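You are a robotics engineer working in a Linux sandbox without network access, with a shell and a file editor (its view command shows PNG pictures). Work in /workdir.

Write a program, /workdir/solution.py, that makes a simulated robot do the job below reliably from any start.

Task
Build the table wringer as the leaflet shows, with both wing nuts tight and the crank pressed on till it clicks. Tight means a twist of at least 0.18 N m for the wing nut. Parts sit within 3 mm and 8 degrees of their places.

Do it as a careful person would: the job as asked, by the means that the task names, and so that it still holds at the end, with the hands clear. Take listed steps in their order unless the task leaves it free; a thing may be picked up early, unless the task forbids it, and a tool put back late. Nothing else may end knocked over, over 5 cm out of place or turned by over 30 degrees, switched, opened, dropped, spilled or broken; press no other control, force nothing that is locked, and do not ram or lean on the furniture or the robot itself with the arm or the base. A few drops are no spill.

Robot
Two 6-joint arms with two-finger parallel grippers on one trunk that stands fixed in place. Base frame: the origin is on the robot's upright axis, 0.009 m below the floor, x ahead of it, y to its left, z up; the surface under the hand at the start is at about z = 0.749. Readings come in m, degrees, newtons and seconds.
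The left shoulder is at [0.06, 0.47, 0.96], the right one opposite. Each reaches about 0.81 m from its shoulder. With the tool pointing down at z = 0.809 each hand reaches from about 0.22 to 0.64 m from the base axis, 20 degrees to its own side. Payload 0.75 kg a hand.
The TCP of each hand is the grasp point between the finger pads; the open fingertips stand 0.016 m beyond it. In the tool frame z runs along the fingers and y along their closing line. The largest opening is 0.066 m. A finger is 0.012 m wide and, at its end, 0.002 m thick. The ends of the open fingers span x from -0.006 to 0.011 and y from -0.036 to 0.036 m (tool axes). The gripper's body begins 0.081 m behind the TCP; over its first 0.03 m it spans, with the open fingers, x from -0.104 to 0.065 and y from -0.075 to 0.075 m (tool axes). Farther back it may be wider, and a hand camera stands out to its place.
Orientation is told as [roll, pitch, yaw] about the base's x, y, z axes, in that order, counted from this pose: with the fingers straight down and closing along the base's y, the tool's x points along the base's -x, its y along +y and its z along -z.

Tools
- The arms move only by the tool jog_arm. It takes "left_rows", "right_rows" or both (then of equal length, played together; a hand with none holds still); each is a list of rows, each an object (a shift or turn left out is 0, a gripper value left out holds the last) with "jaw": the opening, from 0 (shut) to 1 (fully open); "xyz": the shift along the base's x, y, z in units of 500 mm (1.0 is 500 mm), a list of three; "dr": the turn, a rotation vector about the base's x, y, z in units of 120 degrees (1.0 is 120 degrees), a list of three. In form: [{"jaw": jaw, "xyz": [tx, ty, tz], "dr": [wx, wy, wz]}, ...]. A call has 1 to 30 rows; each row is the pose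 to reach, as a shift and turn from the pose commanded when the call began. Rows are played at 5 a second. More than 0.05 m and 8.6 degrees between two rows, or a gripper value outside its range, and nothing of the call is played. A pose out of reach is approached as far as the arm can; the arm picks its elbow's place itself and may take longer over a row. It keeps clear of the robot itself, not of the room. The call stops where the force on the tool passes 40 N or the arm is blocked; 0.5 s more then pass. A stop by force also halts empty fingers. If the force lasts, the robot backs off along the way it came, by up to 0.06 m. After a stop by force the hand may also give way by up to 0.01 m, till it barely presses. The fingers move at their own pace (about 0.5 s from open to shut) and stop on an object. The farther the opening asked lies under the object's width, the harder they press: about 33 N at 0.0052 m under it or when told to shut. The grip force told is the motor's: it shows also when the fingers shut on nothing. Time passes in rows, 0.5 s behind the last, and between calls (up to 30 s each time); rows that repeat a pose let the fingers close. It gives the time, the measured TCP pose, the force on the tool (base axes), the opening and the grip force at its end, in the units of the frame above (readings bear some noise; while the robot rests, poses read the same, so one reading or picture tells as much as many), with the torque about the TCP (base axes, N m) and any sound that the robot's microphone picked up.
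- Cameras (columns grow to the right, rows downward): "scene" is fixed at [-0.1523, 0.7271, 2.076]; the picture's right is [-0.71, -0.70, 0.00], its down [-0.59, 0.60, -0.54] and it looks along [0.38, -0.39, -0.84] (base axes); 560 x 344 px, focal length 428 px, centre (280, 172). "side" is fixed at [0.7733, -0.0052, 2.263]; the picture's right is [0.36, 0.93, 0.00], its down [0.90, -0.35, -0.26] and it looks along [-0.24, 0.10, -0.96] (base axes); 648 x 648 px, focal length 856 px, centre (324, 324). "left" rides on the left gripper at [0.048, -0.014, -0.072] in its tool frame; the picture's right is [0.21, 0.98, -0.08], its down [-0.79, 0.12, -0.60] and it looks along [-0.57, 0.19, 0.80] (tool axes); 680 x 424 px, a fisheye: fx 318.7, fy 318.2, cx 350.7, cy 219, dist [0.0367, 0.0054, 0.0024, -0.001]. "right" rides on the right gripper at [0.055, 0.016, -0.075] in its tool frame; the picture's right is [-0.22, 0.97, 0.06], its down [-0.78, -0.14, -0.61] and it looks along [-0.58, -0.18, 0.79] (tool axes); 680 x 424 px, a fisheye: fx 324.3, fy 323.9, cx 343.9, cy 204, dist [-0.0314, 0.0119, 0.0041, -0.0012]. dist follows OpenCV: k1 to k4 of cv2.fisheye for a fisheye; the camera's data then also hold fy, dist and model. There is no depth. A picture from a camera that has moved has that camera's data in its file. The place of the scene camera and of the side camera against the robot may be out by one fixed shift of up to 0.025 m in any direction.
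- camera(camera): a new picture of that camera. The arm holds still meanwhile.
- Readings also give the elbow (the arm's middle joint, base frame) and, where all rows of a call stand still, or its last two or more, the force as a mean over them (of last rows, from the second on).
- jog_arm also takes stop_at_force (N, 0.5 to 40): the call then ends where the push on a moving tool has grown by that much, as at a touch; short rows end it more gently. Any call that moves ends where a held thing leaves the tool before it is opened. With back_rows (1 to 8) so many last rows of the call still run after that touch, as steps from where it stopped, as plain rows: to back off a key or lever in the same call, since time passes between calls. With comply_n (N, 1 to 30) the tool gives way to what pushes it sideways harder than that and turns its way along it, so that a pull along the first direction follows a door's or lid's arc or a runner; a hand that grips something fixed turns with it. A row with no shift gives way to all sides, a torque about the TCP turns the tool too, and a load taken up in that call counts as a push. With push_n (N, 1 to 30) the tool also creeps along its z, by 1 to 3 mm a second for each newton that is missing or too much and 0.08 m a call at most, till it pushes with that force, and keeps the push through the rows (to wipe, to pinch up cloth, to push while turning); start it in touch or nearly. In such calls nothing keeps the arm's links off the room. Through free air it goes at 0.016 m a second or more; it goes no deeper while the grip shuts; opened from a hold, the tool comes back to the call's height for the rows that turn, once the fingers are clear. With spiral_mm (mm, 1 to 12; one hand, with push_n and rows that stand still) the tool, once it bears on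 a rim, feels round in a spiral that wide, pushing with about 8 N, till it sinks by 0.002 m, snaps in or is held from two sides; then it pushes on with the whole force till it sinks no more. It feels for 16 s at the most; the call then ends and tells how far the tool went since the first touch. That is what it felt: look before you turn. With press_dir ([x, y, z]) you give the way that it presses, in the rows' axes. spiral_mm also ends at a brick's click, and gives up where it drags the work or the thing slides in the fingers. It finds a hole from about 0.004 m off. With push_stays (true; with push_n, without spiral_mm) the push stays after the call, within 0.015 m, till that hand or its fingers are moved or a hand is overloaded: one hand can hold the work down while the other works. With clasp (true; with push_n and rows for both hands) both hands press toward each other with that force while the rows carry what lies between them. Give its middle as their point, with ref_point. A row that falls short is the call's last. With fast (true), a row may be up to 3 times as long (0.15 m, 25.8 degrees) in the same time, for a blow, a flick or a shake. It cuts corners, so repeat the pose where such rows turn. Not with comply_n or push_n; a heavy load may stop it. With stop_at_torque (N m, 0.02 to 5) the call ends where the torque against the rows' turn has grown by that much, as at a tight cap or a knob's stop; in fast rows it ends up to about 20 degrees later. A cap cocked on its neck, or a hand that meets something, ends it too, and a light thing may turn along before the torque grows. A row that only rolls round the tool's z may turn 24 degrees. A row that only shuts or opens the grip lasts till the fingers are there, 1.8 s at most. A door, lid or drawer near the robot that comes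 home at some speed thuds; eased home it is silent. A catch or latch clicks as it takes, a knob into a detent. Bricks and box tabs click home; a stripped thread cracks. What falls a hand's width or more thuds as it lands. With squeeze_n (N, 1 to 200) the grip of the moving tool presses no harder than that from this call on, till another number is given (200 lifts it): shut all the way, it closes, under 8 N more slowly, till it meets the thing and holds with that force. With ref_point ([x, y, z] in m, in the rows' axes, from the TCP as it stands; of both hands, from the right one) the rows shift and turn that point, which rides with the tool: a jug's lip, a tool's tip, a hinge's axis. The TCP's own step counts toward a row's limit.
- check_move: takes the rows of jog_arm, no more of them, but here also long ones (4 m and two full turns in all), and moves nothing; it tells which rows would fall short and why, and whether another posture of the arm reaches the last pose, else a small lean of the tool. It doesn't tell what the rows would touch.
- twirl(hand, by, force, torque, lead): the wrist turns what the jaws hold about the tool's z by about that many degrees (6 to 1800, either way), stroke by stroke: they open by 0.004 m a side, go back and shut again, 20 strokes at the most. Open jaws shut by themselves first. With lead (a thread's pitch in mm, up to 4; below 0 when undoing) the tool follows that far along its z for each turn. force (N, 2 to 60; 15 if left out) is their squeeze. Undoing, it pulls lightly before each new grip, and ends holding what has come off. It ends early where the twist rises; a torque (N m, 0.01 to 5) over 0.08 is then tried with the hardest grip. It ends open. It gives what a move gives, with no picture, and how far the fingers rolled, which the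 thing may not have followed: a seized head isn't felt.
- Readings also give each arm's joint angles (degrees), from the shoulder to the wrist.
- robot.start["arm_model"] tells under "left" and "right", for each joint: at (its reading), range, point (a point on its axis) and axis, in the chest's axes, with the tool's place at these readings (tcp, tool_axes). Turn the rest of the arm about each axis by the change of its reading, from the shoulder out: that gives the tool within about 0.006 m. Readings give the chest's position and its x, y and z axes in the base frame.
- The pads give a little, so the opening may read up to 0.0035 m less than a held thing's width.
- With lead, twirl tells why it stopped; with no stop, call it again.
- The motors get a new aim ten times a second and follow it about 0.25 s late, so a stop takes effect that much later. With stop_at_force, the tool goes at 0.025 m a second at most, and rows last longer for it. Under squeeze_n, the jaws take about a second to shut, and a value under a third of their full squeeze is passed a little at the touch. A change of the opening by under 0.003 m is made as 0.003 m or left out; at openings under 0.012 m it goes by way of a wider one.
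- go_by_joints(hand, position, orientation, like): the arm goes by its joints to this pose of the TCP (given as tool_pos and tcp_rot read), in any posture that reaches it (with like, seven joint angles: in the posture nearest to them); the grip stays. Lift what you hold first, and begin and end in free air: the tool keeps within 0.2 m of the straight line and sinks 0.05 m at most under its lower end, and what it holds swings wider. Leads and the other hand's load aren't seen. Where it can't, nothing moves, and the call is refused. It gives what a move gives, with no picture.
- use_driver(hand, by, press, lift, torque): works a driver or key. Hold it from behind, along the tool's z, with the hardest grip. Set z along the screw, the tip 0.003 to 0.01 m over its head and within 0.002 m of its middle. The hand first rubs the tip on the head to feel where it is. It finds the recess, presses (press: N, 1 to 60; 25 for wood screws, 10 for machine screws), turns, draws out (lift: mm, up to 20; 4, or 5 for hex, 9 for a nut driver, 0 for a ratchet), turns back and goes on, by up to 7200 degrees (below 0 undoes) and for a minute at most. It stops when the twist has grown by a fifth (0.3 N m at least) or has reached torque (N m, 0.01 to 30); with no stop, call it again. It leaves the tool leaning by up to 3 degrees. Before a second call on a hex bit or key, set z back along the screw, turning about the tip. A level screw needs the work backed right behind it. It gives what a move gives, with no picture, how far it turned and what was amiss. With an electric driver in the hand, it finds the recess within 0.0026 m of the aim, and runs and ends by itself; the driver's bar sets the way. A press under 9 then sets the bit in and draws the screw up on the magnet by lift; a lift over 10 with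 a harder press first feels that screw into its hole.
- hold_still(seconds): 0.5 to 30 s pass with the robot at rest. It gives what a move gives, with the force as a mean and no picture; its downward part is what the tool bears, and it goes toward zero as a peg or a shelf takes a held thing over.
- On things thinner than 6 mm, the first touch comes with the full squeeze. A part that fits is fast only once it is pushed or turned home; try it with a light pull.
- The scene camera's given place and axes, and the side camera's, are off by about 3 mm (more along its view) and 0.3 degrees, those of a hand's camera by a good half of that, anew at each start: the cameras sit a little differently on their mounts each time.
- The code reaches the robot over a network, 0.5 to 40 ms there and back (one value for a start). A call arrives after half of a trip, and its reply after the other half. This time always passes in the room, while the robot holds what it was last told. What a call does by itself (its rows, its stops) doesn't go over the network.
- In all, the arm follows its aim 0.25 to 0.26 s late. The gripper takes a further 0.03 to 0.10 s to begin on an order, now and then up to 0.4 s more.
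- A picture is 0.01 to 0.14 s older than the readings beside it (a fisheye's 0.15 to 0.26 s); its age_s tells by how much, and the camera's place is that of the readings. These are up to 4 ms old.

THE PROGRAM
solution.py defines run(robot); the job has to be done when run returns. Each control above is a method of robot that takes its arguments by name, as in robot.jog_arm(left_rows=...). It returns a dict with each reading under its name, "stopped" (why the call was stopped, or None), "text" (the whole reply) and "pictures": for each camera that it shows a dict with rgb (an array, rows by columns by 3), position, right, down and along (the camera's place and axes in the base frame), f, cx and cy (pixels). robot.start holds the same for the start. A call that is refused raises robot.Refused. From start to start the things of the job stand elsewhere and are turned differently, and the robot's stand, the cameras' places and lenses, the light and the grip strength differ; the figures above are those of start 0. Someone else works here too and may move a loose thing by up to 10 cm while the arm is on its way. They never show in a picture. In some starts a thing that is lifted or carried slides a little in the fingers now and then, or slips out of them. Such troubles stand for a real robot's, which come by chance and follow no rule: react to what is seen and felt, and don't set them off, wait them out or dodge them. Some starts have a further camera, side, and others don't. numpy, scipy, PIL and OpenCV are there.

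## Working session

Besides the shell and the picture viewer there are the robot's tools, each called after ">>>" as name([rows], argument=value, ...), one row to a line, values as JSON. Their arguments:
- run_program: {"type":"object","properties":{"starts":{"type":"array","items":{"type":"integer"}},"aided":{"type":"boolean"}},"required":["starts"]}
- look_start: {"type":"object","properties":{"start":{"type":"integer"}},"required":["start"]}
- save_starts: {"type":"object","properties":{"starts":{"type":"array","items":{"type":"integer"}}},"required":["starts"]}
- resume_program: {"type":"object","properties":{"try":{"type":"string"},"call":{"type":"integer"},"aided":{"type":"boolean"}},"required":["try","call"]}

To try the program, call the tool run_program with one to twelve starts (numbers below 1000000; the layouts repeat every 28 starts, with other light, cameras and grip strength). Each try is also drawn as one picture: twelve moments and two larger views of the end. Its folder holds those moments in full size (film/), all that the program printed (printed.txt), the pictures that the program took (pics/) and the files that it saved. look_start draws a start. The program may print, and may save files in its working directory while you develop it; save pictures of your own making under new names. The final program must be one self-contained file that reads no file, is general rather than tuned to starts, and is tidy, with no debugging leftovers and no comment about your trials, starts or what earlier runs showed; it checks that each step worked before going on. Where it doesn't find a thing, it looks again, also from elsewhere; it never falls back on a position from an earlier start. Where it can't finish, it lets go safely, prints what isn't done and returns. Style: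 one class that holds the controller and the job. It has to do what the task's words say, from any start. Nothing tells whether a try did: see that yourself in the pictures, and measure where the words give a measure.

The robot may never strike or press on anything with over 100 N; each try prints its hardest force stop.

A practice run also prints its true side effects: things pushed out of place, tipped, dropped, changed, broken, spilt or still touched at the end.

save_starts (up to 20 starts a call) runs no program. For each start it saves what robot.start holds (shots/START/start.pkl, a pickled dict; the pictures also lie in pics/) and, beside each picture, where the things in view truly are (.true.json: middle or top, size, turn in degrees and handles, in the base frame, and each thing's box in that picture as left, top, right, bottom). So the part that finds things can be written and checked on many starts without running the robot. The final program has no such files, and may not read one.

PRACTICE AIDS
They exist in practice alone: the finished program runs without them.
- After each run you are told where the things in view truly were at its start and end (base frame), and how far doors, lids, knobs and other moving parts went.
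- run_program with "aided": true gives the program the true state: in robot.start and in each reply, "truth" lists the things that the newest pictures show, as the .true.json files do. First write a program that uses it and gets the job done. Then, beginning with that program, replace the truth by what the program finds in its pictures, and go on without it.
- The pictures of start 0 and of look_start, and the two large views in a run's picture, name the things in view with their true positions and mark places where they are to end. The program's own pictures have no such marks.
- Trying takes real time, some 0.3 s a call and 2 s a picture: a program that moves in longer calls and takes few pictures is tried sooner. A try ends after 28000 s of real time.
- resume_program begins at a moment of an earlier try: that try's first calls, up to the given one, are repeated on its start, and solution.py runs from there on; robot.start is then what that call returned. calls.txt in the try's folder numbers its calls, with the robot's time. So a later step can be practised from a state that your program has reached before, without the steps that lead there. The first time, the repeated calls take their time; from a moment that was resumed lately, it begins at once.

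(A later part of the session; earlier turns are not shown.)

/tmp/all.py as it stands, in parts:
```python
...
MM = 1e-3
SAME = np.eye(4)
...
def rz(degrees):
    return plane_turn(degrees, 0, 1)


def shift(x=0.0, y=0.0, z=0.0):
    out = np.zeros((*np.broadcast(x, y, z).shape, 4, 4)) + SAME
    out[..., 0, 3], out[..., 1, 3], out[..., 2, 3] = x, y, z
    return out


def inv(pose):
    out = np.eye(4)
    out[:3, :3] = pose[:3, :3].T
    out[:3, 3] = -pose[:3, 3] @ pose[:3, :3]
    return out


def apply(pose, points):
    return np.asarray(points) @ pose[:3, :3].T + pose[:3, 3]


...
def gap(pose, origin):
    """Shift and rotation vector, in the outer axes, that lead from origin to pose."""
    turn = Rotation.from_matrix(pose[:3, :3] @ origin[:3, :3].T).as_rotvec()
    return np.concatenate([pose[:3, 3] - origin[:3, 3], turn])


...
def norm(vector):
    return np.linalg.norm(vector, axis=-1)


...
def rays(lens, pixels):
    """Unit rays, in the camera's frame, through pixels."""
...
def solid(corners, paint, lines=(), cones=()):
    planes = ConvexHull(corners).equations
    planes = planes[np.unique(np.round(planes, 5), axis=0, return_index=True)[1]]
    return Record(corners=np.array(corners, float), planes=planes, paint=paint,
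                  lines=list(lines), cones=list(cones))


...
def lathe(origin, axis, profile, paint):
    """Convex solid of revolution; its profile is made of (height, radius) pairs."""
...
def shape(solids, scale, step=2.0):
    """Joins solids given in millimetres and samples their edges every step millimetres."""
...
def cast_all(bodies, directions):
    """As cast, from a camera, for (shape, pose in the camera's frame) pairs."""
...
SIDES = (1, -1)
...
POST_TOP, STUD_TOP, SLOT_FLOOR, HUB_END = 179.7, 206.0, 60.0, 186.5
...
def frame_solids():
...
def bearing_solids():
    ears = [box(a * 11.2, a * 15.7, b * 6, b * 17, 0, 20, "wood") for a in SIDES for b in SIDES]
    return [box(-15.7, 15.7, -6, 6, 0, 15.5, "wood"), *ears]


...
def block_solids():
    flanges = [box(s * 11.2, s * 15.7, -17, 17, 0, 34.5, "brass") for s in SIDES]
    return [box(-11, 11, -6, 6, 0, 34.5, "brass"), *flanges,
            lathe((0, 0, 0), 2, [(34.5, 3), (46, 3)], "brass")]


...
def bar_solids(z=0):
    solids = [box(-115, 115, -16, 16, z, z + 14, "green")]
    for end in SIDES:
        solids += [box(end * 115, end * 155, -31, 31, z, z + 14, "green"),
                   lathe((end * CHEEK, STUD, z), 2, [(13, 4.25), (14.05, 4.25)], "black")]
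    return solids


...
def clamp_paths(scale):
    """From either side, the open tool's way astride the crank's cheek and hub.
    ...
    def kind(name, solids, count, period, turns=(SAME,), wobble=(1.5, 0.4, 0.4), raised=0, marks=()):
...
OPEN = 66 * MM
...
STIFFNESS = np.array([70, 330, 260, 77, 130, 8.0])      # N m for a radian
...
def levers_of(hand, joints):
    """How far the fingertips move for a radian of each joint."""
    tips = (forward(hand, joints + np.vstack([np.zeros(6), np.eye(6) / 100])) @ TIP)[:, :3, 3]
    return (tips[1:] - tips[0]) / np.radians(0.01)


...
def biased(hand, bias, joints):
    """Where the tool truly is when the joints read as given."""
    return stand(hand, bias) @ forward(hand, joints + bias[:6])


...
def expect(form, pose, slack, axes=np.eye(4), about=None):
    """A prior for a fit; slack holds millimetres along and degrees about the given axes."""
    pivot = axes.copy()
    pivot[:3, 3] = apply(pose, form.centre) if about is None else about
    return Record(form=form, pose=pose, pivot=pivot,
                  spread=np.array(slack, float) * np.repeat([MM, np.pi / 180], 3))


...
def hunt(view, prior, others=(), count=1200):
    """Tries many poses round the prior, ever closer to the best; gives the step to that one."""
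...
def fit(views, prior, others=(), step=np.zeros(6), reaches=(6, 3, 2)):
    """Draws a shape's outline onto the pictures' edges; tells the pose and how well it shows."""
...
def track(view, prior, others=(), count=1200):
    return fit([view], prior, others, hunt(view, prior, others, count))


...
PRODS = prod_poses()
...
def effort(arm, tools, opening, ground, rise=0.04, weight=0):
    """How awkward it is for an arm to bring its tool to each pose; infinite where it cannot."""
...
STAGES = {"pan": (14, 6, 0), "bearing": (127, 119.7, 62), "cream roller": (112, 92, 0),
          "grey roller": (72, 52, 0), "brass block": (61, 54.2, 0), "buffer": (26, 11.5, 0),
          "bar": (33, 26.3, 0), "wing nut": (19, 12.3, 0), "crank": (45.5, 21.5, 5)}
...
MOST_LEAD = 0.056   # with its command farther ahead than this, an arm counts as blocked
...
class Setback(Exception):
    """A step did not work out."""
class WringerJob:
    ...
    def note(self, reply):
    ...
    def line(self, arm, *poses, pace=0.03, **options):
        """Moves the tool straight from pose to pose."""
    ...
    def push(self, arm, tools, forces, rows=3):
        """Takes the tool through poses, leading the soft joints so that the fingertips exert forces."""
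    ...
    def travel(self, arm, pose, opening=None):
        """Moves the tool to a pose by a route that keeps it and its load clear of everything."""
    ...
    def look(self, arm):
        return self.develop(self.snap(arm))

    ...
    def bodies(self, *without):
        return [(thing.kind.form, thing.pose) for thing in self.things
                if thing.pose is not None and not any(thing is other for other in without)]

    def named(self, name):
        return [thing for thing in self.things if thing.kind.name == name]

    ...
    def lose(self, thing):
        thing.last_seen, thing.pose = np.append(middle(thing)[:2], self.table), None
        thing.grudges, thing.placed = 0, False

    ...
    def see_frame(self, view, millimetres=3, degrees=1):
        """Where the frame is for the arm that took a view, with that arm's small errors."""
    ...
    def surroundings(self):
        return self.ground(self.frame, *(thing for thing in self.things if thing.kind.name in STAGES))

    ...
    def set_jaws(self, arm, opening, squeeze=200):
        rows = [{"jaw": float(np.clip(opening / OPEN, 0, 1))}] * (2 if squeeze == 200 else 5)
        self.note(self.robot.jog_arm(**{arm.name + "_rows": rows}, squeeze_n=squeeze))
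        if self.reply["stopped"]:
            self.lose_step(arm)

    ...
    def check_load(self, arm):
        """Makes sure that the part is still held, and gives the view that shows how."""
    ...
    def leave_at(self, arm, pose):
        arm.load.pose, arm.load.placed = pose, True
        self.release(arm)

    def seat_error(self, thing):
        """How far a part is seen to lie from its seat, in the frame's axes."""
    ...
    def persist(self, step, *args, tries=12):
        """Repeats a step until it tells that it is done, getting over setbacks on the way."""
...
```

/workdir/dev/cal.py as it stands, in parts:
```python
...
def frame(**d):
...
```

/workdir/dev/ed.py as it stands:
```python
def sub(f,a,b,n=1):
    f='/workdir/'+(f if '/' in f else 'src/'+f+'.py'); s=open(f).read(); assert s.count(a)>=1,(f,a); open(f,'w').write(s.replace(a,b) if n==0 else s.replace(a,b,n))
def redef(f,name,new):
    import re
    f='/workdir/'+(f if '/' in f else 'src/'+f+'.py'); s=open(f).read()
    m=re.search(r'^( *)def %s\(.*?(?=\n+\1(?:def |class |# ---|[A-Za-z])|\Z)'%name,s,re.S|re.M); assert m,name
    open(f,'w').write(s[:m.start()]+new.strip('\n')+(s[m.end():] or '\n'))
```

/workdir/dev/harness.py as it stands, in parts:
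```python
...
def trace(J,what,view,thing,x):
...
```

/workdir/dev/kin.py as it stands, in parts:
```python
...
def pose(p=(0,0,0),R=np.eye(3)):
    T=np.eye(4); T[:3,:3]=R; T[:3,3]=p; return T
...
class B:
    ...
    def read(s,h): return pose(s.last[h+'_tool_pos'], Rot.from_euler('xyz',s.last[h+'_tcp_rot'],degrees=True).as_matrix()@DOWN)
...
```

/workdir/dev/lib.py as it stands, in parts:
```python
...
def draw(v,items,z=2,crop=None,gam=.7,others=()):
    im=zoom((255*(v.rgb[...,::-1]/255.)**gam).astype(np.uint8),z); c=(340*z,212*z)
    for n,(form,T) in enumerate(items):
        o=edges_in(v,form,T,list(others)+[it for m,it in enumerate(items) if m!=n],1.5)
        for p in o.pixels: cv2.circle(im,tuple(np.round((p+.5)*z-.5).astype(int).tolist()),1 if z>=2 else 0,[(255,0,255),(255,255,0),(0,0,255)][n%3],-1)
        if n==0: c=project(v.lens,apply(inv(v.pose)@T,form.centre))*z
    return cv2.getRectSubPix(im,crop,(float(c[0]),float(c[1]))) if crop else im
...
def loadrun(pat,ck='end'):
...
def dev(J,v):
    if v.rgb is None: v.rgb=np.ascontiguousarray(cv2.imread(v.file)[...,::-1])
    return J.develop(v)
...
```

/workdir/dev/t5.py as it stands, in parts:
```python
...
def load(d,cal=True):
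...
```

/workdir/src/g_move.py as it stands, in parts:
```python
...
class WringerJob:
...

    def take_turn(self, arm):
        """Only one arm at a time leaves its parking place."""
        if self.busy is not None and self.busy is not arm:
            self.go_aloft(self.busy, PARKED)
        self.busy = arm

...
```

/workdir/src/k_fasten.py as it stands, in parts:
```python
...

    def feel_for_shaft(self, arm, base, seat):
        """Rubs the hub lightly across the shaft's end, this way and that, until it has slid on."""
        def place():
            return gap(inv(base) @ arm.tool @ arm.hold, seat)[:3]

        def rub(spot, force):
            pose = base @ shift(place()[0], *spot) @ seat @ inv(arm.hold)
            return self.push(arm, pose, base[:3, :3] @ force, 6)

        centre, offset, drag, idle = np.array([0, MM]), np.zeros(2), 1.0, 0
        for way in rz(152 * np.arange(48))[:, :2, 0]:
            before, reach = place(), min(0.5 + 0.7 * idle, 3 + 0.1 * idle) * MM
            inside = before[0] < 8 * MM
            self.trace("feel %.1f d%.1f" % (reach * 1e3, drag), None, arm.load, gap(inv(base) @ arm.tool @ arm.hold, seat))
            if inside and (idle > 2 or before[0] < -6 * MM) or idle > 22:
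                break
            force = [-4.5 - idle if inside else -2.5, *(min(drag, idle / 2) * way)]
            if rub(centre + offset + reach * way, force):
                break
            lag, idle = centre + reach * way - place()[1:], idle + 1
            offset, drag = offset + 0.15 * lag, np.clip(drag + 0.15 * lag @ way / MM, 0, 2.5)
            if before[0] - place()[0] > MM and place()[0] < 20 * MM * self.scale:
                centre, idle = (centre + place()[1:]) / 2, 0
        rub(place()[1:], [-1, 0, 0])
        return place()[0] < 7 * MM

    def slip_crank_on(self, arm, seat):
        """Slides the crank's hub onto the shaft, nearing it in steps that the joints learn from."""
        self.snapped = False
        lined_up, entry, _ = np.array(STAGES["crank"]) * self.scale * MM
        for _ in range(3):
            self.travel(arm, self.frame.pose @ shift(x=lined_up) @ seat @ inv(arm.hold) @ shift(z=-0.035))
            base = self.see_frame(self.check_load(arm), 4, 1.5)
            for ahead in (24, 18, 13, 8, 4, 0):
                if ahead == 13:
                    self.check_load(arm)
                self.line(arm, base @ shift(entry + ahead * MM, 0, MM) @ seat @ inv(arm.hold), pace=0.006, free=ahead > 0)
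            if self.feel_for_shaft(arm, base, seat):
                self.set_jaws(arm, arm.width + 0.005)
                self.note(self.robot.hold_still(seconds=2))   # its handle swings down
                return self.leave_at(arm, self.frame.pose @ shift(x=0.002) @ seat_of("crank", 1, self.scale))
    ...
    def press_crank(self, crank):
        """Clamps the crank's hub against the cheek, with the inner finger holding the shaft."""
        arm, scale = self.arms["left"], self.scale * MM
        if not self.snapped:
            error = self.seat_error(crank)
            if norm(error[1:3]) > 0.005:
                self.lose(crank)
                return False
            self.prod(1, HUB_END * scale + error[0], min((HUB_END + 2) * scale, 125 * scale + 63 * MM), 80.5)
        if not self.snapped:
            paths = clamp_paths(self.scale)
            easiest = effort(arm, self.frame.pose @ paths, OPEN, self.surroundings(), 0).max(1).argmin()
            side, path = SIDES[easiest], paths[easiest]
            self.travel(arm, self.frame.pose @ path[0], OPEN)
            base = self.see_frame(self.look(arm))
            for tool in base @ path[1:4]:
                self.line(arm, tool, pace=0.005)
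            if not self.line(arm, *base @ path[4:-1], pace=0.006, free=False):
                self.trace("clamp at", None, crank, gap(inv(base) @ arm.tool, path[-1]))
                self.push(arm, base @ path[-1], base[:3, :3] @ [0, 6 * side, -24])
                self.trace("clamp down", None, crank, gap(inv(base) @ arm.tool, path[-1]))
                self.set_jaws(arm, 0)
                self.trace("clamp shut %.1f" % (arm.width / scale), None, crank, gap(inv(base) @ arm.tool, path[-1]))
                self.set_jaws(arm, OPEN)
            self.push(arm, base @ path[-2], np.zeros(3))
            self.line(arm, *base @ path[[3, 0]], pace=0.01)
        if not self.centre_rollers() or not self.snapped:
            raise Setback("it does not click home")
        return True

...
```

View /tmp/t.jpg

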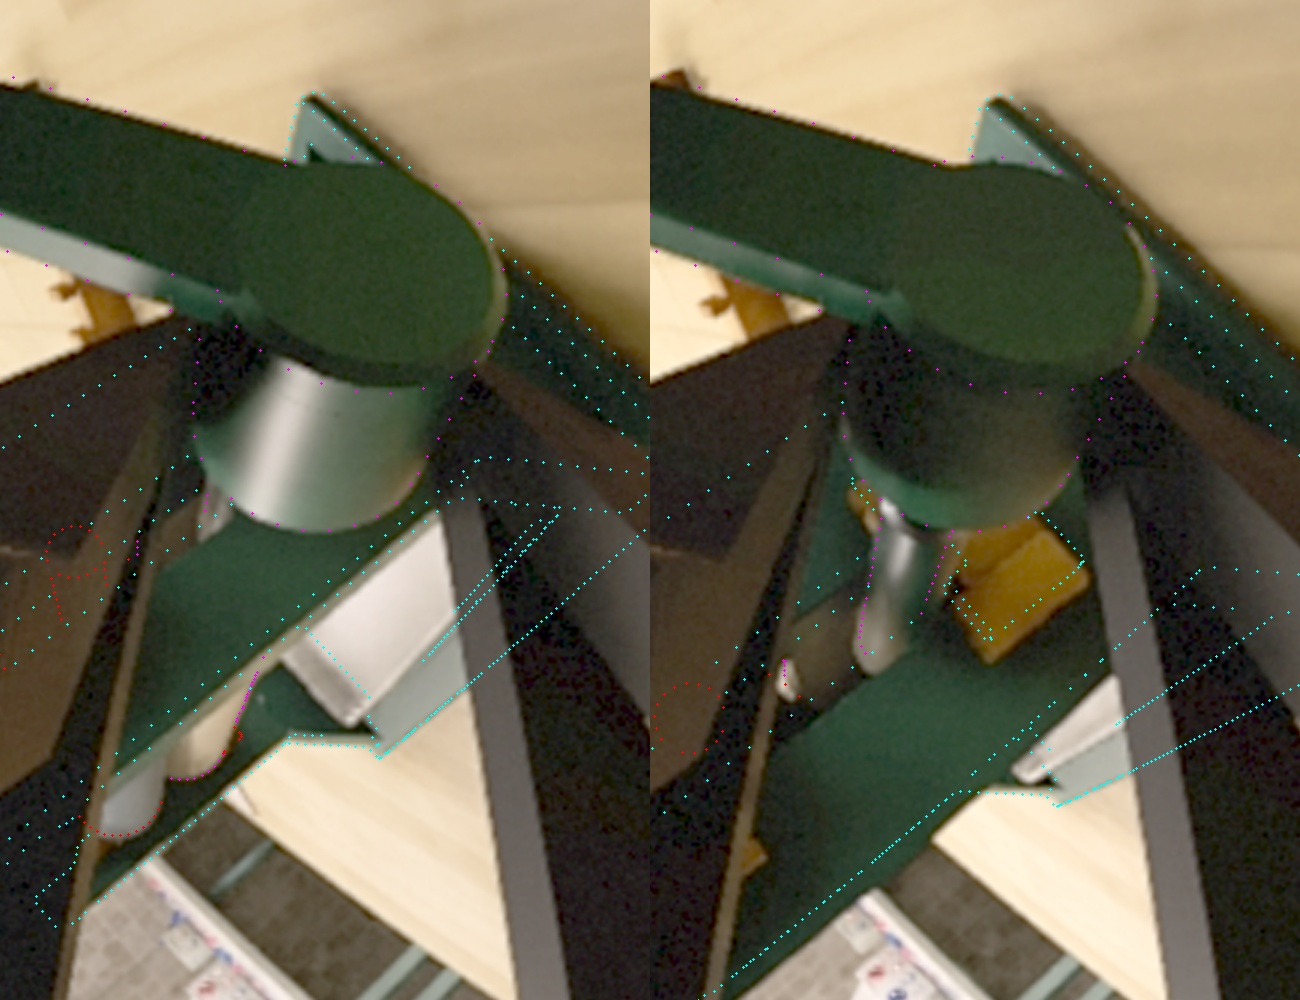

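```bash
cd /workdir && sed -n 1,75p src/b_shape.py; sed -n 60,242p src/e_see.py
```

```text
# ---------------------------------------------------------------- shapes made of convex solids

def solid(corners, paint, lines=(), cones=()):
    planes = ConvexHull(corners).equations
    planes = planes[np.unique(np.round(planes, 5), axis=0, return_index=True)[1]]
    return Record(corners=np.array(corners, float), planes=planes, paint=paint,
                  lines=list(lines), cones=list(cones))


def loft(low, high, paint):
    """Convex solid between two polygons with matching corners."""
    low, high = np.array(low, float), np.array(high, float)
    lines = [*zip(low, np.roll(low, 1, 0)), *zip(high, np.roll(high, 1, 0)), *zip(low, high)]
    return solid(np.vstack([low, high]), paint, lines)


def prism(polygon, axis, low, high, paint):
    polygon = np.array(polygon, float)
    return loft(np.insert(polygon, axis, low, 1), np.insert(polygon, axis, high, 1), paint)


def box(x0, x1, y0, y1, z0, z1, paint):
    return prism([(x0, y0), (x1, y0), (x1, y1), (x0, y1)], 2, z0, z1, paint)


def circle(centre, axis, radius, count):
    a = np.arange(count) * 2 * np.pi / count
    return centre + np.insert(radius * np.column_stack([np.cos(a), np.sin(a)]), axis, 0, 1)


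def lathe(origin, axis, profile, paint):
    """Convex solid of revolution; its profile is made of (height, radius) pairs."""
    along = np.eye(3)[axis]
    count = round(8 * max(radius for _, radius in profile) ** 0.5)
    lines = []
    for height, radius in (profile[0], profile[-1]):
        ring = circle(origin + height * along, axis, radius, count)
        lines += zip(ring, np.roll(ring, 1, 0))
    cones = [(origin + h0 * along, origin + h1 * along, r0, r1)
             for (h0, r0), (h1, r1) in zip(profile, profile[1:])]
    corners = np.vstack([circle(origin + h * along, axis, r, count) for h, r in profile])
    return solid(corners, paint, lines, cones)


def shape(solids, scale, step=2.0):
    """Joins solids given in millimetres and samples their edges every step millimetres."""
    size = scale * MM
    points, tangents, rims = [], [], []
    for item in solids:
        for a, b in item.lines:
            count = max(1, round(norm(b - a) / step))
            points += [a + (b - a) * (i + 0.5) / count for i in range(count)]
            tangents += [unit(b - a)] * count
        for a, b, r0, r1 in item.cones:
            count = round(norm(b - a) / step)
            for t in (np.arange(count) + 0.5) / max(count, 1):
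                rims.append([*((a + (b - a) * t) * size), *unit(b - a),
                             (r0 + (r1 - r0) * t) * size, (r1 - r0) / norm(b - a)])
    corners = np.vstack([item.corners for item in solids]) * size
    low, high = corners.min(0), corners.max(0)
    return Record(points=np.array(points) * size, tangents=np.array(tangents),
                  rims=np.array(rims).reshape(-1, 8), corners=corners, low=low, high=high,
                  centre=(low + high) / 2, radius=norm(high - low) / 2,
                  planes=np.vstack([item.planes for item in solids]) * [1, 1, 1, size],
                  starts=np.cumsum([0] + [len(item.planes) for item in solids[:-1]]),
                  paints=np.array([PAINTS.index(item.paint) for item in solids]))


def cast(form, eye, directions):
    """Distance to, and paint of, the first solid that each ray from eye meets."""
    distance, paint = np.full(len(directions), np.inf), np.zeros(len(directions), int)
    offset = form.centre - eye
    near = np.flatnonzero(offset @ offset - (directions @ offset) ** 2 < form.radius ** 2)
    if len(near):
        slope = (directions[near] @ form.planes[:, :3].T + 1e-12).astype(np.float32)
    clear = cv2.resize(free.astype(np.float32), size[::-1])
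    return cv2.erode(clear, np.ones((7, 7)), borderValue=0)


def odds_at(view, pixels, paints):
    height, width = view.clear.shape
    x, y = np.clip(pixels[..., 0] + 0.5, 0, width - 1), np.clip(pixels[..., 1] + 0.5, 0, height - 1)
    return view.odds[y.astype(int), x.astype(int), paints] / np.float32(255)


def support(view, edge, pixels, span):
    """How well, 0 to 1, the picture shows an outline's points at the given pixels."""
    if span not in view.blurred:
        image = blur(view.rgb.astype(np.float32), 0.6 * span)
        view.blurred[span] = np.log(image + 20)
    across, along = span * edge.normals, span * edge.normals @ [[0, 1], [-1, 0]]
    step, drift = (norm(sample(view.blurred[span], pixels + d) - sample(view.blurred[span], pixels - d))
                   for d in (across, along))
    score = np.maximum(step - drift, 0) / (step + 0.12)
    for side, paint, other in ((-1, *edge.paints), (1, *edge.paints[::-1])):
        odds = odds_at(view, pixels + side * (span + 1.5) * edge.normals,
                       np.where(paint > 0, paint, other))
        doubt = DOUBT[np.where(paint > 0, paint, other)]
        score = score * np.where(paint > 0, doubt + (1 - doubt) * odds,
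                                 1 - (0.85 - 0.7 * doubt) * odds)
    return score * sample(view.clear, pixels)


DOUBT = np.array([{"wood": 0.6, "brass": 0.4, "steel": 0.3, "cream": 0.3, "white": 0.3,
                   "black": 0.3, "mirror": 0.8, "bore": 1}.get(name, 0.1) for name in PAINTS])


def nearest_edges(view, edge, reach):
    """For each outline point, the likeliest edge within reach pixels across it, and its weight."""
    offsets = np.arange(-reach - 1, reach + 1.01, 0.5)
    pixels = edge.pixels + offsets[:, None, None] * edge.normals
    light = sample(view.light, pixels)
    slope = norm(light[2:] - light[:-2])
    before, here, after = slope[:-2], slope[1:-1], slope[2:]
    weight = support(view, edge, pixels[2:-2], 1.2) * ((here >= before) & (here > after))
    offsets = offsets[2:-2, None] + 0.25 * (after - before) / np.maximum(
        2 * here - before - after, 1e-9)
    best = (weight * np.exp(-np.square(offsets / reach))).argmax(0), np.arange(len(edge.pixels))
    return edge.pixels + np.clip(offsets[best], -99, 99)[:, None] * edge.normals, weight[best]


def displaced(prior, steps, points):
    """Points of the outer frame after small motions about the prior's pivot, in its axes."""
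    local = apply(inv(prior.pivot), points)
    turns = Rotation.from_rotvec(steps[:, 3:]).as_matrix()
    return apply(prior.pivot, local @ turns.transpose(0, 2, 1) + steps[:, None, :3])


def expect(form, pose, slack, axes=np.eye(4), about=None):
    """A prior for a fit; slack holds millimetres along and degrees about the given axes."""
    pivot = axes.copy()
    pivot[:3, 3] = apply(pose, form.centre) if about is None else about
    return Record(form=form, pose=pose, pivot=pivot,
                  spread=np.array(slack, float) * np.repeat([MM, np.pi / 180], 3))


def stepped(prior, step):
    return prior.pivot @ nudge(step) @ inv(prior.pivot) @ prior.pose


def edges_in(view, form, pose, others, spacing=3.0):
    back = inv(view.pose)
    return outline(view, form, back @ pose, [(f, back @ p) for f, p in others], spacing)


def pixels_after(view, prior, edge, steps):
    points = displaced(prior, steps, apply(prior.pose, edge.points))
    return project(view.lens, apply(inv(view.pose), points))


def hunt(view, prior, others=(), count=1200):
    """Tries many poses round the prior, ever closer to the best; gives the step to that one."""
    best, dice = np.zeros(6), np.random.default_rng(0)
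    for narrow, span in ((1.2, 4.0), (0.45, 2.5), (0.15, 1.2)):
        edge = edges_in(view, prior.form, stepped(prior, best), others)
        if len(edge.pixels) < 8:
            break
        some = dice.permutation(len(edge.pixels))[:120]
        edge = Record(points=edge.points[some], normals=edge.normals[some],
                      paints=edge.paints[:, some])
        steps = best + np.vstack([np.zeros(6), dice.normal(size=(count, 6))]) * prior.spread * narrow
        score = support(view, edge, pixels_after(view, prior, edge, steps), span).mean(1)
        best = steps[(score - 0.002 * np.square(steps / prior.spread).sum(1)).argmax()]
        count = count // 2
    return best


def fit(views, prior, others=(), step=np.zeros(6), reaches=(6, 3, 2)):
    """Draws a shape's outline onto the pictures' edges; tells the pose and how well it shows."""
    probes = np.vstack([np.zeros(6), 1e-5 * np.eye(6)])
    firmness = np.diag(prior.spread ** -2.0)
    for reach in reaches:
        found = []
        for view in views:
            edge = edges_in(view, prior.form, stepped(prior, step), others)
            if len(edge.pixels) > 3:
                found.append((view, edge, *nearest_edges(view, edge, reach)))
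        if not found:
            return Record(pose=prior.pose, score=0.0, weakest=0.0, count=0, firmness=firmness)
        weight, width = np.concatenate([item[3] for item in found]), max(reach / 4, 0.5)
        for _ in range(4):
            errors = np.hstack([((pixels_after(view, prior, edge, step + probes) - target)
                                 * edge.normals).sum(2) for view, edge, target, _ in found])
            slopes, errors = (errors[1:] - errors[0]) / 1e-5, errors[0]
            pull = slopes * weight / (width ** 2 + errors ** 2) / 4
            step = step - np.linalg.solve(pull @ slopes.T + firmness,
                                          pull @ errors + firmness @ step)
    met, telling = weight * np.exp(-0.5 * errors ** 2), np.square(unit(slopes[:3].T).T[:2])
    return Record(pose=stepped(prior, step), score=met.sum() / (len(met) + 5), count=len(met),
                  weakest=((telling @ met + 0.5) / (telling.sum(1) + 2)).min(),
                  firmness=pull @ slopes.T + firmness)


def track(view, prior, others=(), count=1200):
    return fit([view], prior, others, hunt(view, prior, others, count))


def probe_of(form, lie):
    """Points inside a shape that lies on the table, their paints, and a ring of points round it."""
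    dice = np.random.default_rng(0)
    points = dice.uniform(form.low, form.high, (3000, 3))
    depth = np.maximum.reduceat(points @ form.planes[:, :3].T + form.planes[:, 3], form.starts, 1)
    inside = np.flatnonzero(depth.min(1) < 0)[:60 if form.radius > 0.05 else 16]
    corners = apply(lie, form.corners)
    hull = corners[ConvexHull(corners[:, :2]).vertices, :2]
    hull = np.vstack([hull, hull[:1]])
    way = np.concatenate([[0], np.cumsum(norm(np.diff(hull, axis=0)))])
    marks = np.linspace(0, way[-1], len(inside) * 2 // 3, endpoint=False)
    ring = np.column_stack([np.interp(marks, way, hull[:, i]) for i in range(2)])
    ring += 0.014 * unit(np.roll(ring, -1, 0) - np.roll(ring, 1, 0)) @ [[0, -1], [1, 0]]
    height = min(apply(lie, form.centre)[2], 0.025)
    return Record(inside=apply(lie, points[inside]), paints=form.paints[depth[inside].argmin(1)],
                  ring=np.insert(ring, 2, height, 1))


def likeness(views, points, paints):
    """Mean odds, over the views that show them, that points bear the given paints."""
    total = weights = 0.0
    for view in views:
        seen = apply(inv(view.pose), points)
        pixels = project(view.lens, seen)
        weight = sample(view.clear, pixels) * np.minimum(0.4 / norm(seen), 1.3) ** 3
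        total, weights = total + weight * odds_at(view, pixels, paints), weights + weight
    return (total + 0.015) / (weights + 0.05)


def sweep(views, form, lie, spots, yaws, most):
    """The poses, among spots on the table and yaws, where a shape's paints show best."""
    probe = probe_of(form, lie)
    middle = norm(probe.inside[:, :2]).argmin()
    paint = np.bincount(probe.paints).argmax()
    hint = likeness(views, spots + [0, 0, probe.inside[middle, 2]], probe.paints[middle])
    spots = spots[np.argsort(-hint)[:min(900, max(1, (hint > 0.35).sum()))]]
    scores = np.array([
        likeness(views, spots[:, None] + apply(rz(yaw), probe.inside), probe.paints).mean(1)
        - 0.7 * likeness(views, spots[:, None] + apply(rz(yaw), probe.ring), paint).mean(1)
        for yaw in yaws])
    found = []
    while len(found) < most and scores.max() > -1:
        i, j = np.unravel_index(scores.argmax(), scores.shape)
        found.append(Record(pose=shift(*spots[j]) @ rz(yaws[i]) @ lie, score=scores[i, j]))
        scores[:, norm(spots - spots[j]) < 0.025] = -1
    return found


def best_views(views, form, pose, others, count):
    """The views that show most of a shape, and from nearest."""
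    points = apply(pose, form.points[::max(1, len(form.points) // 40)])

    def worth(view):
        seen = apply(inv(view.pose), points)
        front = cast_all([(f, inv(view.pose) @ p) for f, p in others], unit(seen))[0] > norm(seen)
        shown = sample(view.clear, project(view.lens, seen)) * front
        return shown.mean() ** 2 / norm(seen).mean() ** 2

    ranked = sorted(((worth(view), i) for i, view in enumerate(views)), reverse=True)[:count]
    return [views[i] for value, i in ranked if value > 0.3 * ranked[0][0]]
```

```bash
cd /workdir/dev && cat > c9.py <<'E'
from lib import *
np.set_printoptions(precision=1)
def mv(solids,*d):
    d=np.array(d,float); return [solid(s.corners+d,s.paint,[(a+d,b+d) for a,b in s.lines],[(a+d,b+d,r,q) for a,b,r,q in s.cones]) for s in solids]
for run,ns,hole in (('048_start0',(814,817),(-2.4,3.7)),('047_start0',(883,886),(-1.5,3.)),('047_start0',(1034,1037),(1.2,1.4)),('047_start0',(851,854),(-.7,.2))):
    J,V,seen=loadrun(run); W=[dev(J,v) for v in V if v.n in ns]; k=J.scale
    for t,(_,p) in zip(J.things,W[0].things): t.pose=p
    a=J.arms['left']; a.load=J.named('crank')[0]; a.load.pose=biased('left',a.bias,W[0].joints)@W[1].hold
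    b=J.see_frame(W[0],4,1.5); tip=np.array([.18*k,0,.0805*k])
    for v in W:
        P=inv(v.pose)@biased('left',a.bias,v.joints)@W[1].hold
        px=np.stack(np.mgrid[:424:2,:680:2][::-1],-1).reshape(-1,2)+.5
        m=np.isinf(cast_all([(a.load.kind.form,P)],rays(v.lens,px))[0]).reshape(212,340).astype(np.float32)
        v.clear=v.clear*cv2.erode(cv2.resize(m,(680,424)),np.ones((7,7)))
    S=frame_solids()+bar_solids(POST_TOP)+mv(bearing_solids(),135,0,60)+mv(block_solids(),135,0,125.5)+[lathe((0,0,80.5),0,[(110,5),(178,5)],'mirror')]
    oth=[(t.kind.form,t.pose) for t in J.things if t.kind.name in('pan','grey roller','buffer')]+[(shape([lathe((0,0,80.5),0,[(-110,20),(110,20)],'cream')],k,4),J.frame.pose)]
    print(run,ns,'hole',hole,'none',(apply(inv(b)@J.frame.pose,tip)-tip)*1e3)
    for step in (4,1.5):
      form=shape(S,k,step)
      for name,views in (('both',W),('close',W[1:])):
        pr=expect(form,J.frame.pose,(2,2.5,2.5,.4,.4,.5),J.frame.pose,apply(J.frame.pose,tip))
        f=fit(views,pr,oth,hunt(W[1],pr,oth)); print('  ',step,name,(apply(inv(b)@f.pose,tip)-tip)*1e3,'s%.2f n%d'%(f.score,f.count))
E
python c9.py
```

```text
048_start0 (814, 817) hole (-2.4, 3.7) none [ 4.5 -3.1  2.8]
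   4 both [ 2.8 -3.9  3.7] s0.20 n295
   4 close [ 2.9 -3.8  3.2] s0.19 n155
   1.5 both [ 3.1 -4.   3.9] s0.20 n520
   1.5 close [ 3.  -3.9  3.7] s0.20 n277
047_start0 (883, 886) hole (-1.5, 3.0) none [ 4.3 -2.7  1.9]
   4 both [ 2.7 -3.5  2.7] s0.19 n284
   4 close [ 2.9 -3.5  2.5] s0.18 n148
   1.5 both [ 2.8 -3.5  2.7] s0.17 n525
   1.5 close [ 2.8 -3.5  2.4] s0.19 n294
047_start0 (1034, 1037) hole (1.2, 1.4) none [2.5 0.1 0.1]
   4 both [ 0.4 -0.2  0.2] s0.25 n244
   4 close [ 0.5 -0.1  0. ] s0.22 n134
   1.5 both [ 0.3 -0.2 -0. ] s0.27 n403
   1.5 close [ 0.4 -0.1 -0.1] s0.27 n221
047_start0 (851, 854) hole (-0.7, 0.2) none [ 2.4 -3.6 -0.7]
   4 both [ 1.1 -3.7 -0.5] s0.21 n287
   4 close [ 1.4 -3.6 -0.3] s0.24 n151
   1.5 both [ 0.5 -3.6 -0.9] s0.22 n473
   1.5 close [ 0.8 -3.6 -0.7] s0.26 n251
```

```bash
cd /workdir/dev && python - <<'E'
s=open('c9.py').read(); s=s[:s.index('    for step in')]+'''    a.load.pose=biased('left',a.bias,W[1].joints)@W[1].hold
    for name,form,o in (('frame',J.capped_frame,J.bodies(J.frame,J.named('bar')[0])),('comp',shape(S[:-1],k,3),oth+[(shape(S[-1:],k,3),J.frame.pose)])):
        pr=expect(form,J.frame.pose,(2,2.5,2.5,.4,.4,.5),J.frame.pose,apply(J.frame.pose,tip))
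        f=fit(W,pr,o,hunt(W[1],pr,o)); print('  ',name,(apply(inv(b)@f.pose,tip)-tip)*1e3,'s%.2f n%d'%(f.score,f.count),end='')
        o2=[(fm,f.pose@inv(J.frame.pose)@p) for fm,p in J.bodies(a.load,J.named('cream roller')[0])]
        sh=shape([lathe((0,0,80.5),0,[(135,5),(178,5)],'mirror')],k,1)
        g=track(W[1],expect(sh,f.pose,(.1,1.3,.5,.1,.1,.1),f.pose),o2); print('  shaft',(apply(inv(b)@g.pose,tip)-tip)*1e3,'s%.2f n%d'%(g.score,g.count))
    IM.append(draw(W[1],[(sh,g.pose),(form,f.pose),(a.load.kind.form,a.load.pose)],4,(450,560),gam=.45))
cv2.imwrite('/tmp/t.jpg',np.hstack(IM[:3]))
'''
exec('IM=[]\n'+s)
E
```

```text
048_start0 (814, 817) hole (-2.4, 3.7) none [ 4.5 -3.1  2.8]
   frame [ 2.7 -3.9  4. ] s0.20 n241  shaft [ 2.7 -3.   4.2] s0.11 n33
   comp [ 2.7 -3.9  3.4] s0.20 n340  shaft [ 2.7 -3.4  3.4] s0.07 n30
047_start0 (883, 886) hole (-1.5, 3.0) none [ 4.3 -2.7  1.9]
   frame [ 2.7 -3.5  2.6] s0.20 n244  shaft [ 2.7 -2.1  2.7] s0.15 n26
   comp [ 2.7 -3.5  2.4] s0.18 n341  shaft [ 2.7 -2.   2.6] s0.15 n28
047_start0 (1034, 1037) hole (1.2, 1.4) none [2.5 0.1 0.1]
   frame [ 0.5 -0.2  0.6] s0.27 n195  shaft [0.5 0.  0.6] s0.14 n28
   comp [ 0.3 -0.2  0.1] s0.25 n277  shaft [0.3 0.2 0.1] s0.12 n29
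047_start0 (851, 854) hole (-0.7, 0.2) none [ 2.4 -3.6 -0.7]
   frame [ 1.  -3.7 -0.2] s0.20 n204  shaft [ 1.  -2.8  0.3] s0.16 n53
   comp [ 0.6 -3.7 -0.8] s0.23 n309  shaft [ 0.6 -2.4 -0.6] s0.13 n54
```

View /tmp/t.jpg

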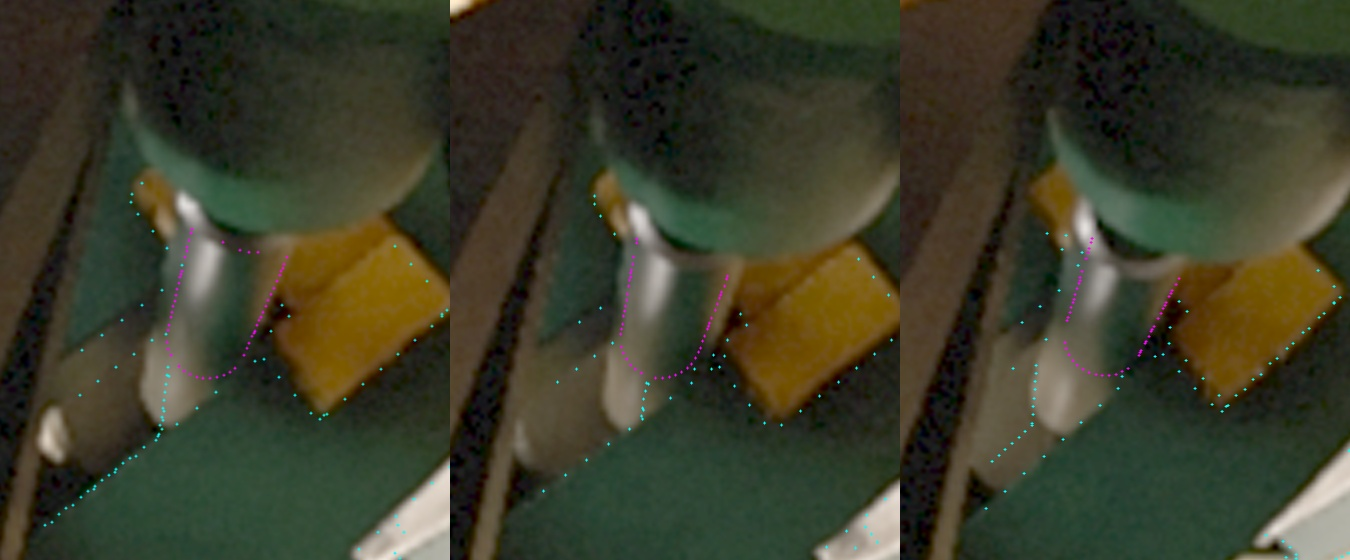

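```bash
cd /workdir/dev && python - <<'E'
from ed import *
s=open('../src/k_fasten.py').read(); i=s.index('    def feel_for_shaft')
open('../src/k_fasten.py','w').write(s[:i]+'''    def feel_for_shaft(self, arm, base, seat):
        """Rubs the hub lightly across the shaft's end, this way and that, until it has slid on."""
        def place():
            return gap(inv(base) @ arm.tool @ arm.hold, seat)[:3]

        centre, offset, drag, idle = np.zeros(2), np.zeros(2), 1.0, 0
        for way in rz(152 * np.arange(45))[:, :2, 0]:
            before, reach = place(), min(0.5 + 0.7 * idle, 3 + 0.1 * idle) * MM
            self.trace("feel %.1f d%.1f" % (reach * 1e3, drag), None, arm.load, gap(inv(base) @ arm.tool @ arm.hold, seat))
            pose = base @ shift(before[0], *(centre + offset + reach * way)) @ seat @ inv(arm.hold)
            force = [-2.5 - 0.12 * idle - 1.5 * (before[0] < 15 * MM), *(min(drag, idle / 2) * way)]
            if before[0] < 8 * MM or idle > 20 or self.push(arm, pose, base[:3, :3] @ force, 6):
                break
            lag, idle = centre + reach * way - place()[1:], idle + 1
            offset, drag = offset + 0.15 * lag, np.clip(drag + 0.15 * lag @ way / MM, 0, 2.5)
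            if before[0] - place()[0] > MM and place()[0] < 20 * MM * self.scale:
                centre, offset, idle = (centre + 2 * place()[1:]) / 3, offset / 2, 0
        return place()[0] < 8 * MM

    def slip_crank_on(self, arm, seat):
        """Slides the crank's hub onto the shaft and presses it on as hard as the arm can."""
        self.snapped, base = False, self.frame.pose
        lined_up, entry, _ = np.array(STAGES["crank"]) * self.scale * MM
        self.travel(arm, base @ shift(x=lined_up) @ seat @ inv(arm.hold) @ shift(z=-0.02))
        for _ in range(3):
            for ahead in (22, 16, 12, 8, 4, 0):   # small steps, from which the joints' sag is learnt
                self.line(arm, base @ shift(entry + ahead * MM) @ seat @ inv(arm.hold), pace=0.006, free=ahead > 0)
                if ahead in (22, 12):
                    base = self.see_frame(self.check_load(arm), 2, 0.5)
            if self.feel_for_shaft(arm, base, seat):
                way = -base[:3, 0]
                self.shove(arm, shift(*way * 0.024) @ arm.tool, way, 30, lambda: self.snapped)
                self.trace("feel pressed", None, arm.load, gap(inv(base) @ arm.tool @ arm.hold, seat))
                depth = gap(inv(base) @ arm.tool @ arm.hold, seat)[0]
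                self.set_jaws(arm, arm.width + 0.005)
                self.note(self.robot.hold_still(seconds=2))   # its handle may swing down
                self.shift_rollers(min(depth, 0))
                return self.leave_at(arm, self.frame.pose @ shift(depth) @ seat)
            self.line(arm, shift(*base[:3, 0] * 0.03) @ arm.tool, pace=0.008)
        raise Setback("it does not go on")

    def press_crank(self, crank):
        """Sees to it that the crank has clicked home, and that the rollers are back in place."""
        error = self.seat_error(crank)
        if norm(error[1:3]) > 0.005:
            self.lose(crank)
            return False
        if not self.snapped:
            start, goal = HUB_END * self.scale * MM + error[0], (125 * self.scale + 62) * MM
            if start > goal:
                self.prod(1, start, goal, 80.5)
            self.clamp_crank(crank)
        if not self.snapped:
            raise Setback("it does not click home")
        self.persist(self.centre_rollers, tries=24)
        return True

    def clamp_crank(self, crank):
        """Squeezes the crank's hub towards the cheek, with the inner finger holding the shaft."""
        arm, paths = self.arms["left"], clamp_paths(self.scale)
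        easiest = effort(arm, self.frame.pose @ paths, OPEN, self.surroundings(), 0).max(1).argmin()
        side, path = SIDES[easiest], paths[easiest]
        self.travel(arm, self.frame.pose @ path[0], OPEN)
        base = self.see_frame(self.look(arm))
        for tool in base @ path[1:4]:
            self.line(arm, tool, pace=0.005)
        if not self.line(arm, *base @ path[4:-1], pace=0.006, free=False):
            self.trace("clamp at", None, crank, gap(inv(base) @ arm.tool, path[-1]))
            self.push(arm, base @ path[-1], base[:3, :3] @ [0, 6 * side, -24])
            self.set_jaws(arm, 0)
            self.trace("clamp shut %.1f" % (arm.width * 1e3), None, crank, gap(inv(base) @ arm.tool, path[-1]))
            self.set_jaws(arm, OPEN)
        self.push(arm, base @ path[-2], np.zeros(3))
        self.line(arm, *base @ path[[3, 0]], pace=0.01)

    def shift_rollers(self, by):
        """The rollers slide along together."""
        for roller in self.named("cream roller") + self.named("grey roller"):
            roller.pose = shift(*self.frame.pose[:3, 0] * by) @ roller.pose

    def centre_rollers(self):
        """Tells whether the rollers sit; if not, pushes the worse one back by its shaft's end."""
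        offs = [self.seat_error(self.named(name)[0])[0] for name in ("cream roller", "grey roller")]
        upper = np.abs(offs).argmax()
        if abs(offs[upper]) < 2 * MM:
            return True
        end, left = np.sign(offs[upper]), np.clip(offs[upper] - np.mean(offs), -1.2 * MM, 1.2 * MM)
        x = (HUB_END if end > 0 and not upper else 156) * self.scale * MM
        self.prod(end, x + abs(offs[upper]), x + end * left, 80.5 + 40 * upper)
        self.shift_rollers(0.8 * (left - offs[upper]))
        return False

    def prod(self, end, start, goal, height):
        """Pushes what stands out at an end of the wringer from one x to another, by the fingertips."""
        arm, way = self.arms["left"], np.array([-end, 0, 0])
        tools = rz(90 - 90 * end) @ shift(goal, 0, height * self.scale * MM) @ PRODS
        ahead = shift(*-way * (start - goal))
        ends = self.frame.pose @ np.array([SAME, shift(*-way * 0.016) @ ahead])[:, None] @ tools
        ground = self.surroundings(*self.named("crank") * (height > 100))
        costs = effort(arm, ends, 0, ground, 0).max(0) - 3 * tools[:, :3, 2] @ way
        if np.isinf(costs.min()):
            raise Setback("no finger can reach its end")
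        tool = tools[costs.argmin()]
        self.travel(arm, ends[1, costs.argmin()] @ shift(z=-0.06), OPEN)
        base = self.see_frame(self.look(arm), 2, 0.5)
        self.set_jaws(arm, 0)
        for back in (0.016, 0.01, 0.006, 0.003, 0):
            self.line(arm, base @ ahead @ shift(*-way * back) @ tool, pace=0.006, free=back > 0.004)
        self.shove(arm, base @ tool, base[:3, :3] @ way, 24)
        self.trace("prod %.1f" % ((start - goal) * 1e3), None, self.frame, gap(inv(base) @ arm.tool, tool))
        clear = base @ ahead @ shift(*-way * 0.008) @ tool
        self.line(arm, clear, clear @ shift(z=-0.06), pace=0.012)
''')
sub('g_move','''    def take_turn(''','''    def shove(self, arm, goal, way, most, done=lambda: False):
        """Presses along a way towards a pose, ever harder up to most newtons, and then eases off."""
        levers = levers_of(arm.name, arm.joints)
        give = way @ (levers.T / STIFFNESS @ levers) @ way
        lead, aside, left = 0, np.zeros(3), gap(goal, arm.tool)[:3] @ way
        for _ in range(50):
            if left < 0.6 * MM or lead > min(MOST_LEAD, most * give) or done():
                break
            lead += np.clip(0.8 * left, MM, max(2.5 * give, 2 * MM))
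            if self.push(arm, shift(*aside - way * left) @ goal, way * lead / give):
                break
            error = gap(goal, arm.tool)[:3]
            self.trace("prod F%.1f" % (lead / give), None, self.frame, gap(inv(self.frame.pose) @ arm.tool, inv(self.frame.pose) @ goal))
            lead, left = max(lead - left + error @ way, 0), error @ way
            aside = 0.6 * (aside + error - left * way)
        self.push(arm, shift(*-way * min(lead / 10, 2 * MM)) @ arm.tool, np.zeros(3), 5)

    def take_turn(''')
redef('i_plan','surroundings','''    def surroundings(self, *also):
        """The relief without the wringer."""
        return self.ground(self.frame, *(thing for thing in self.things if thing.placed),
                           extra=[(thing.kind.form, thing.pose) for thing in also])
''')
E
./rs 3 1 043_start0/cran1 043_start35/cran1 043_start15/wing1 043_start37/plac
```

```text
runs/043_start0/ck_cran1_785.pkl
runs/043_start35/ck_cran1_855.pkl
runs/043_start15/ck_wing1_573.pkl
runs/043_start37/ck_plac_70.pkl
```

>>> resume_program(try="043_start0", call=785, aided=true)

```text
start 0: the program ran to its end; ended at 1379 s after 149 calls; force stops 0; side effects: none; picture: runs/049_start0/film.png
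truly, at the start (base frame, m): green wringer frame middle [0.581, 0.189, 0.851], turned 168.0 degrees; white drip pan middle [0.541, 0.429, 0.758], turned 36.0 degrees; wooden bearing block middle [0.248, -0.233, 0.759], turned 80.0 degrees; wooden bearing block middle [0.466, -0.202, 0.759], turned 179.0 degrees; brass pressure block middle [0.308, -0.094, 0.772], turned -63.0 degrees; brass pressure block middle [0.36, -0.154, 0.772], turned 34.0 degrees; red rubber buffer middle [0.314, 0.35, 0.758], turned 101.0 degrees; red rubber buffer middle [0.427, -0.075, 0.758], turned 125.0 degrees; cream drive roller middle [0.346, 0.115, 0.775], turned -11.0 degrees; grey top roller middle [0.275, 0.13, 0.775], turned 178.0 degrees; green top bar middle [0.425, 0.601, 0.756], turned 13.0 degrees; wing nut middle [0.33, -0.216, 0.756], turned -71.0 degrees; wing nut middle [0.413, 0.302, 0.756], turned 124.0 degrees; green wringer crank middle [0.591, -0.187, 0.762], turned -12.0 degrees; wooden roller rest middle [0.312, 0.128, 0.763], turned -92.0 degrees
truly, at the end (base frame, m): green wringer frame middle [0.445, 0.377, 0.851], turned 137.0 degrees; white drip pan middle [0.446, 0.378, 0.766], turned 137.0 degrees; wooden bearing block middle [0.348, 0.469, 0.818], turned -43.0 degrees; wooden bearing block middle [0.543, 0.284, 0.818], turned -43.0 degrees; brass pressure block middle [0.543, 0.284, 0.894], turned 137.0 degrees; brass pressure block middle [0.348, 0.469, 0.894], turned 137.0 degrees; red rubber buffer middle [0.347, 0.468, 0.917], turned -102.0 degrees; cream drive roller middle [0.442, 0.378, 0.83], turned -134.0 degrees; grey top roller middle [0.45, 0.373, 0.87], turned -134.0 degrees; green top bar middle [0.444, 0.377, 0.935], turned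 137.0 degrees; wing nut middle [0.528, 0.269, 0.952], turned -49.0 degrees; wing nut middle [0.333, 0.454, 0.952], turned -165.0 degrees; green wringer crank middle [0.299, 0.51, 0.799], turned -69.0 degrees; wooden roller rest middle [0.308, 0.129, 0.763], turned -93.0 degrees
```

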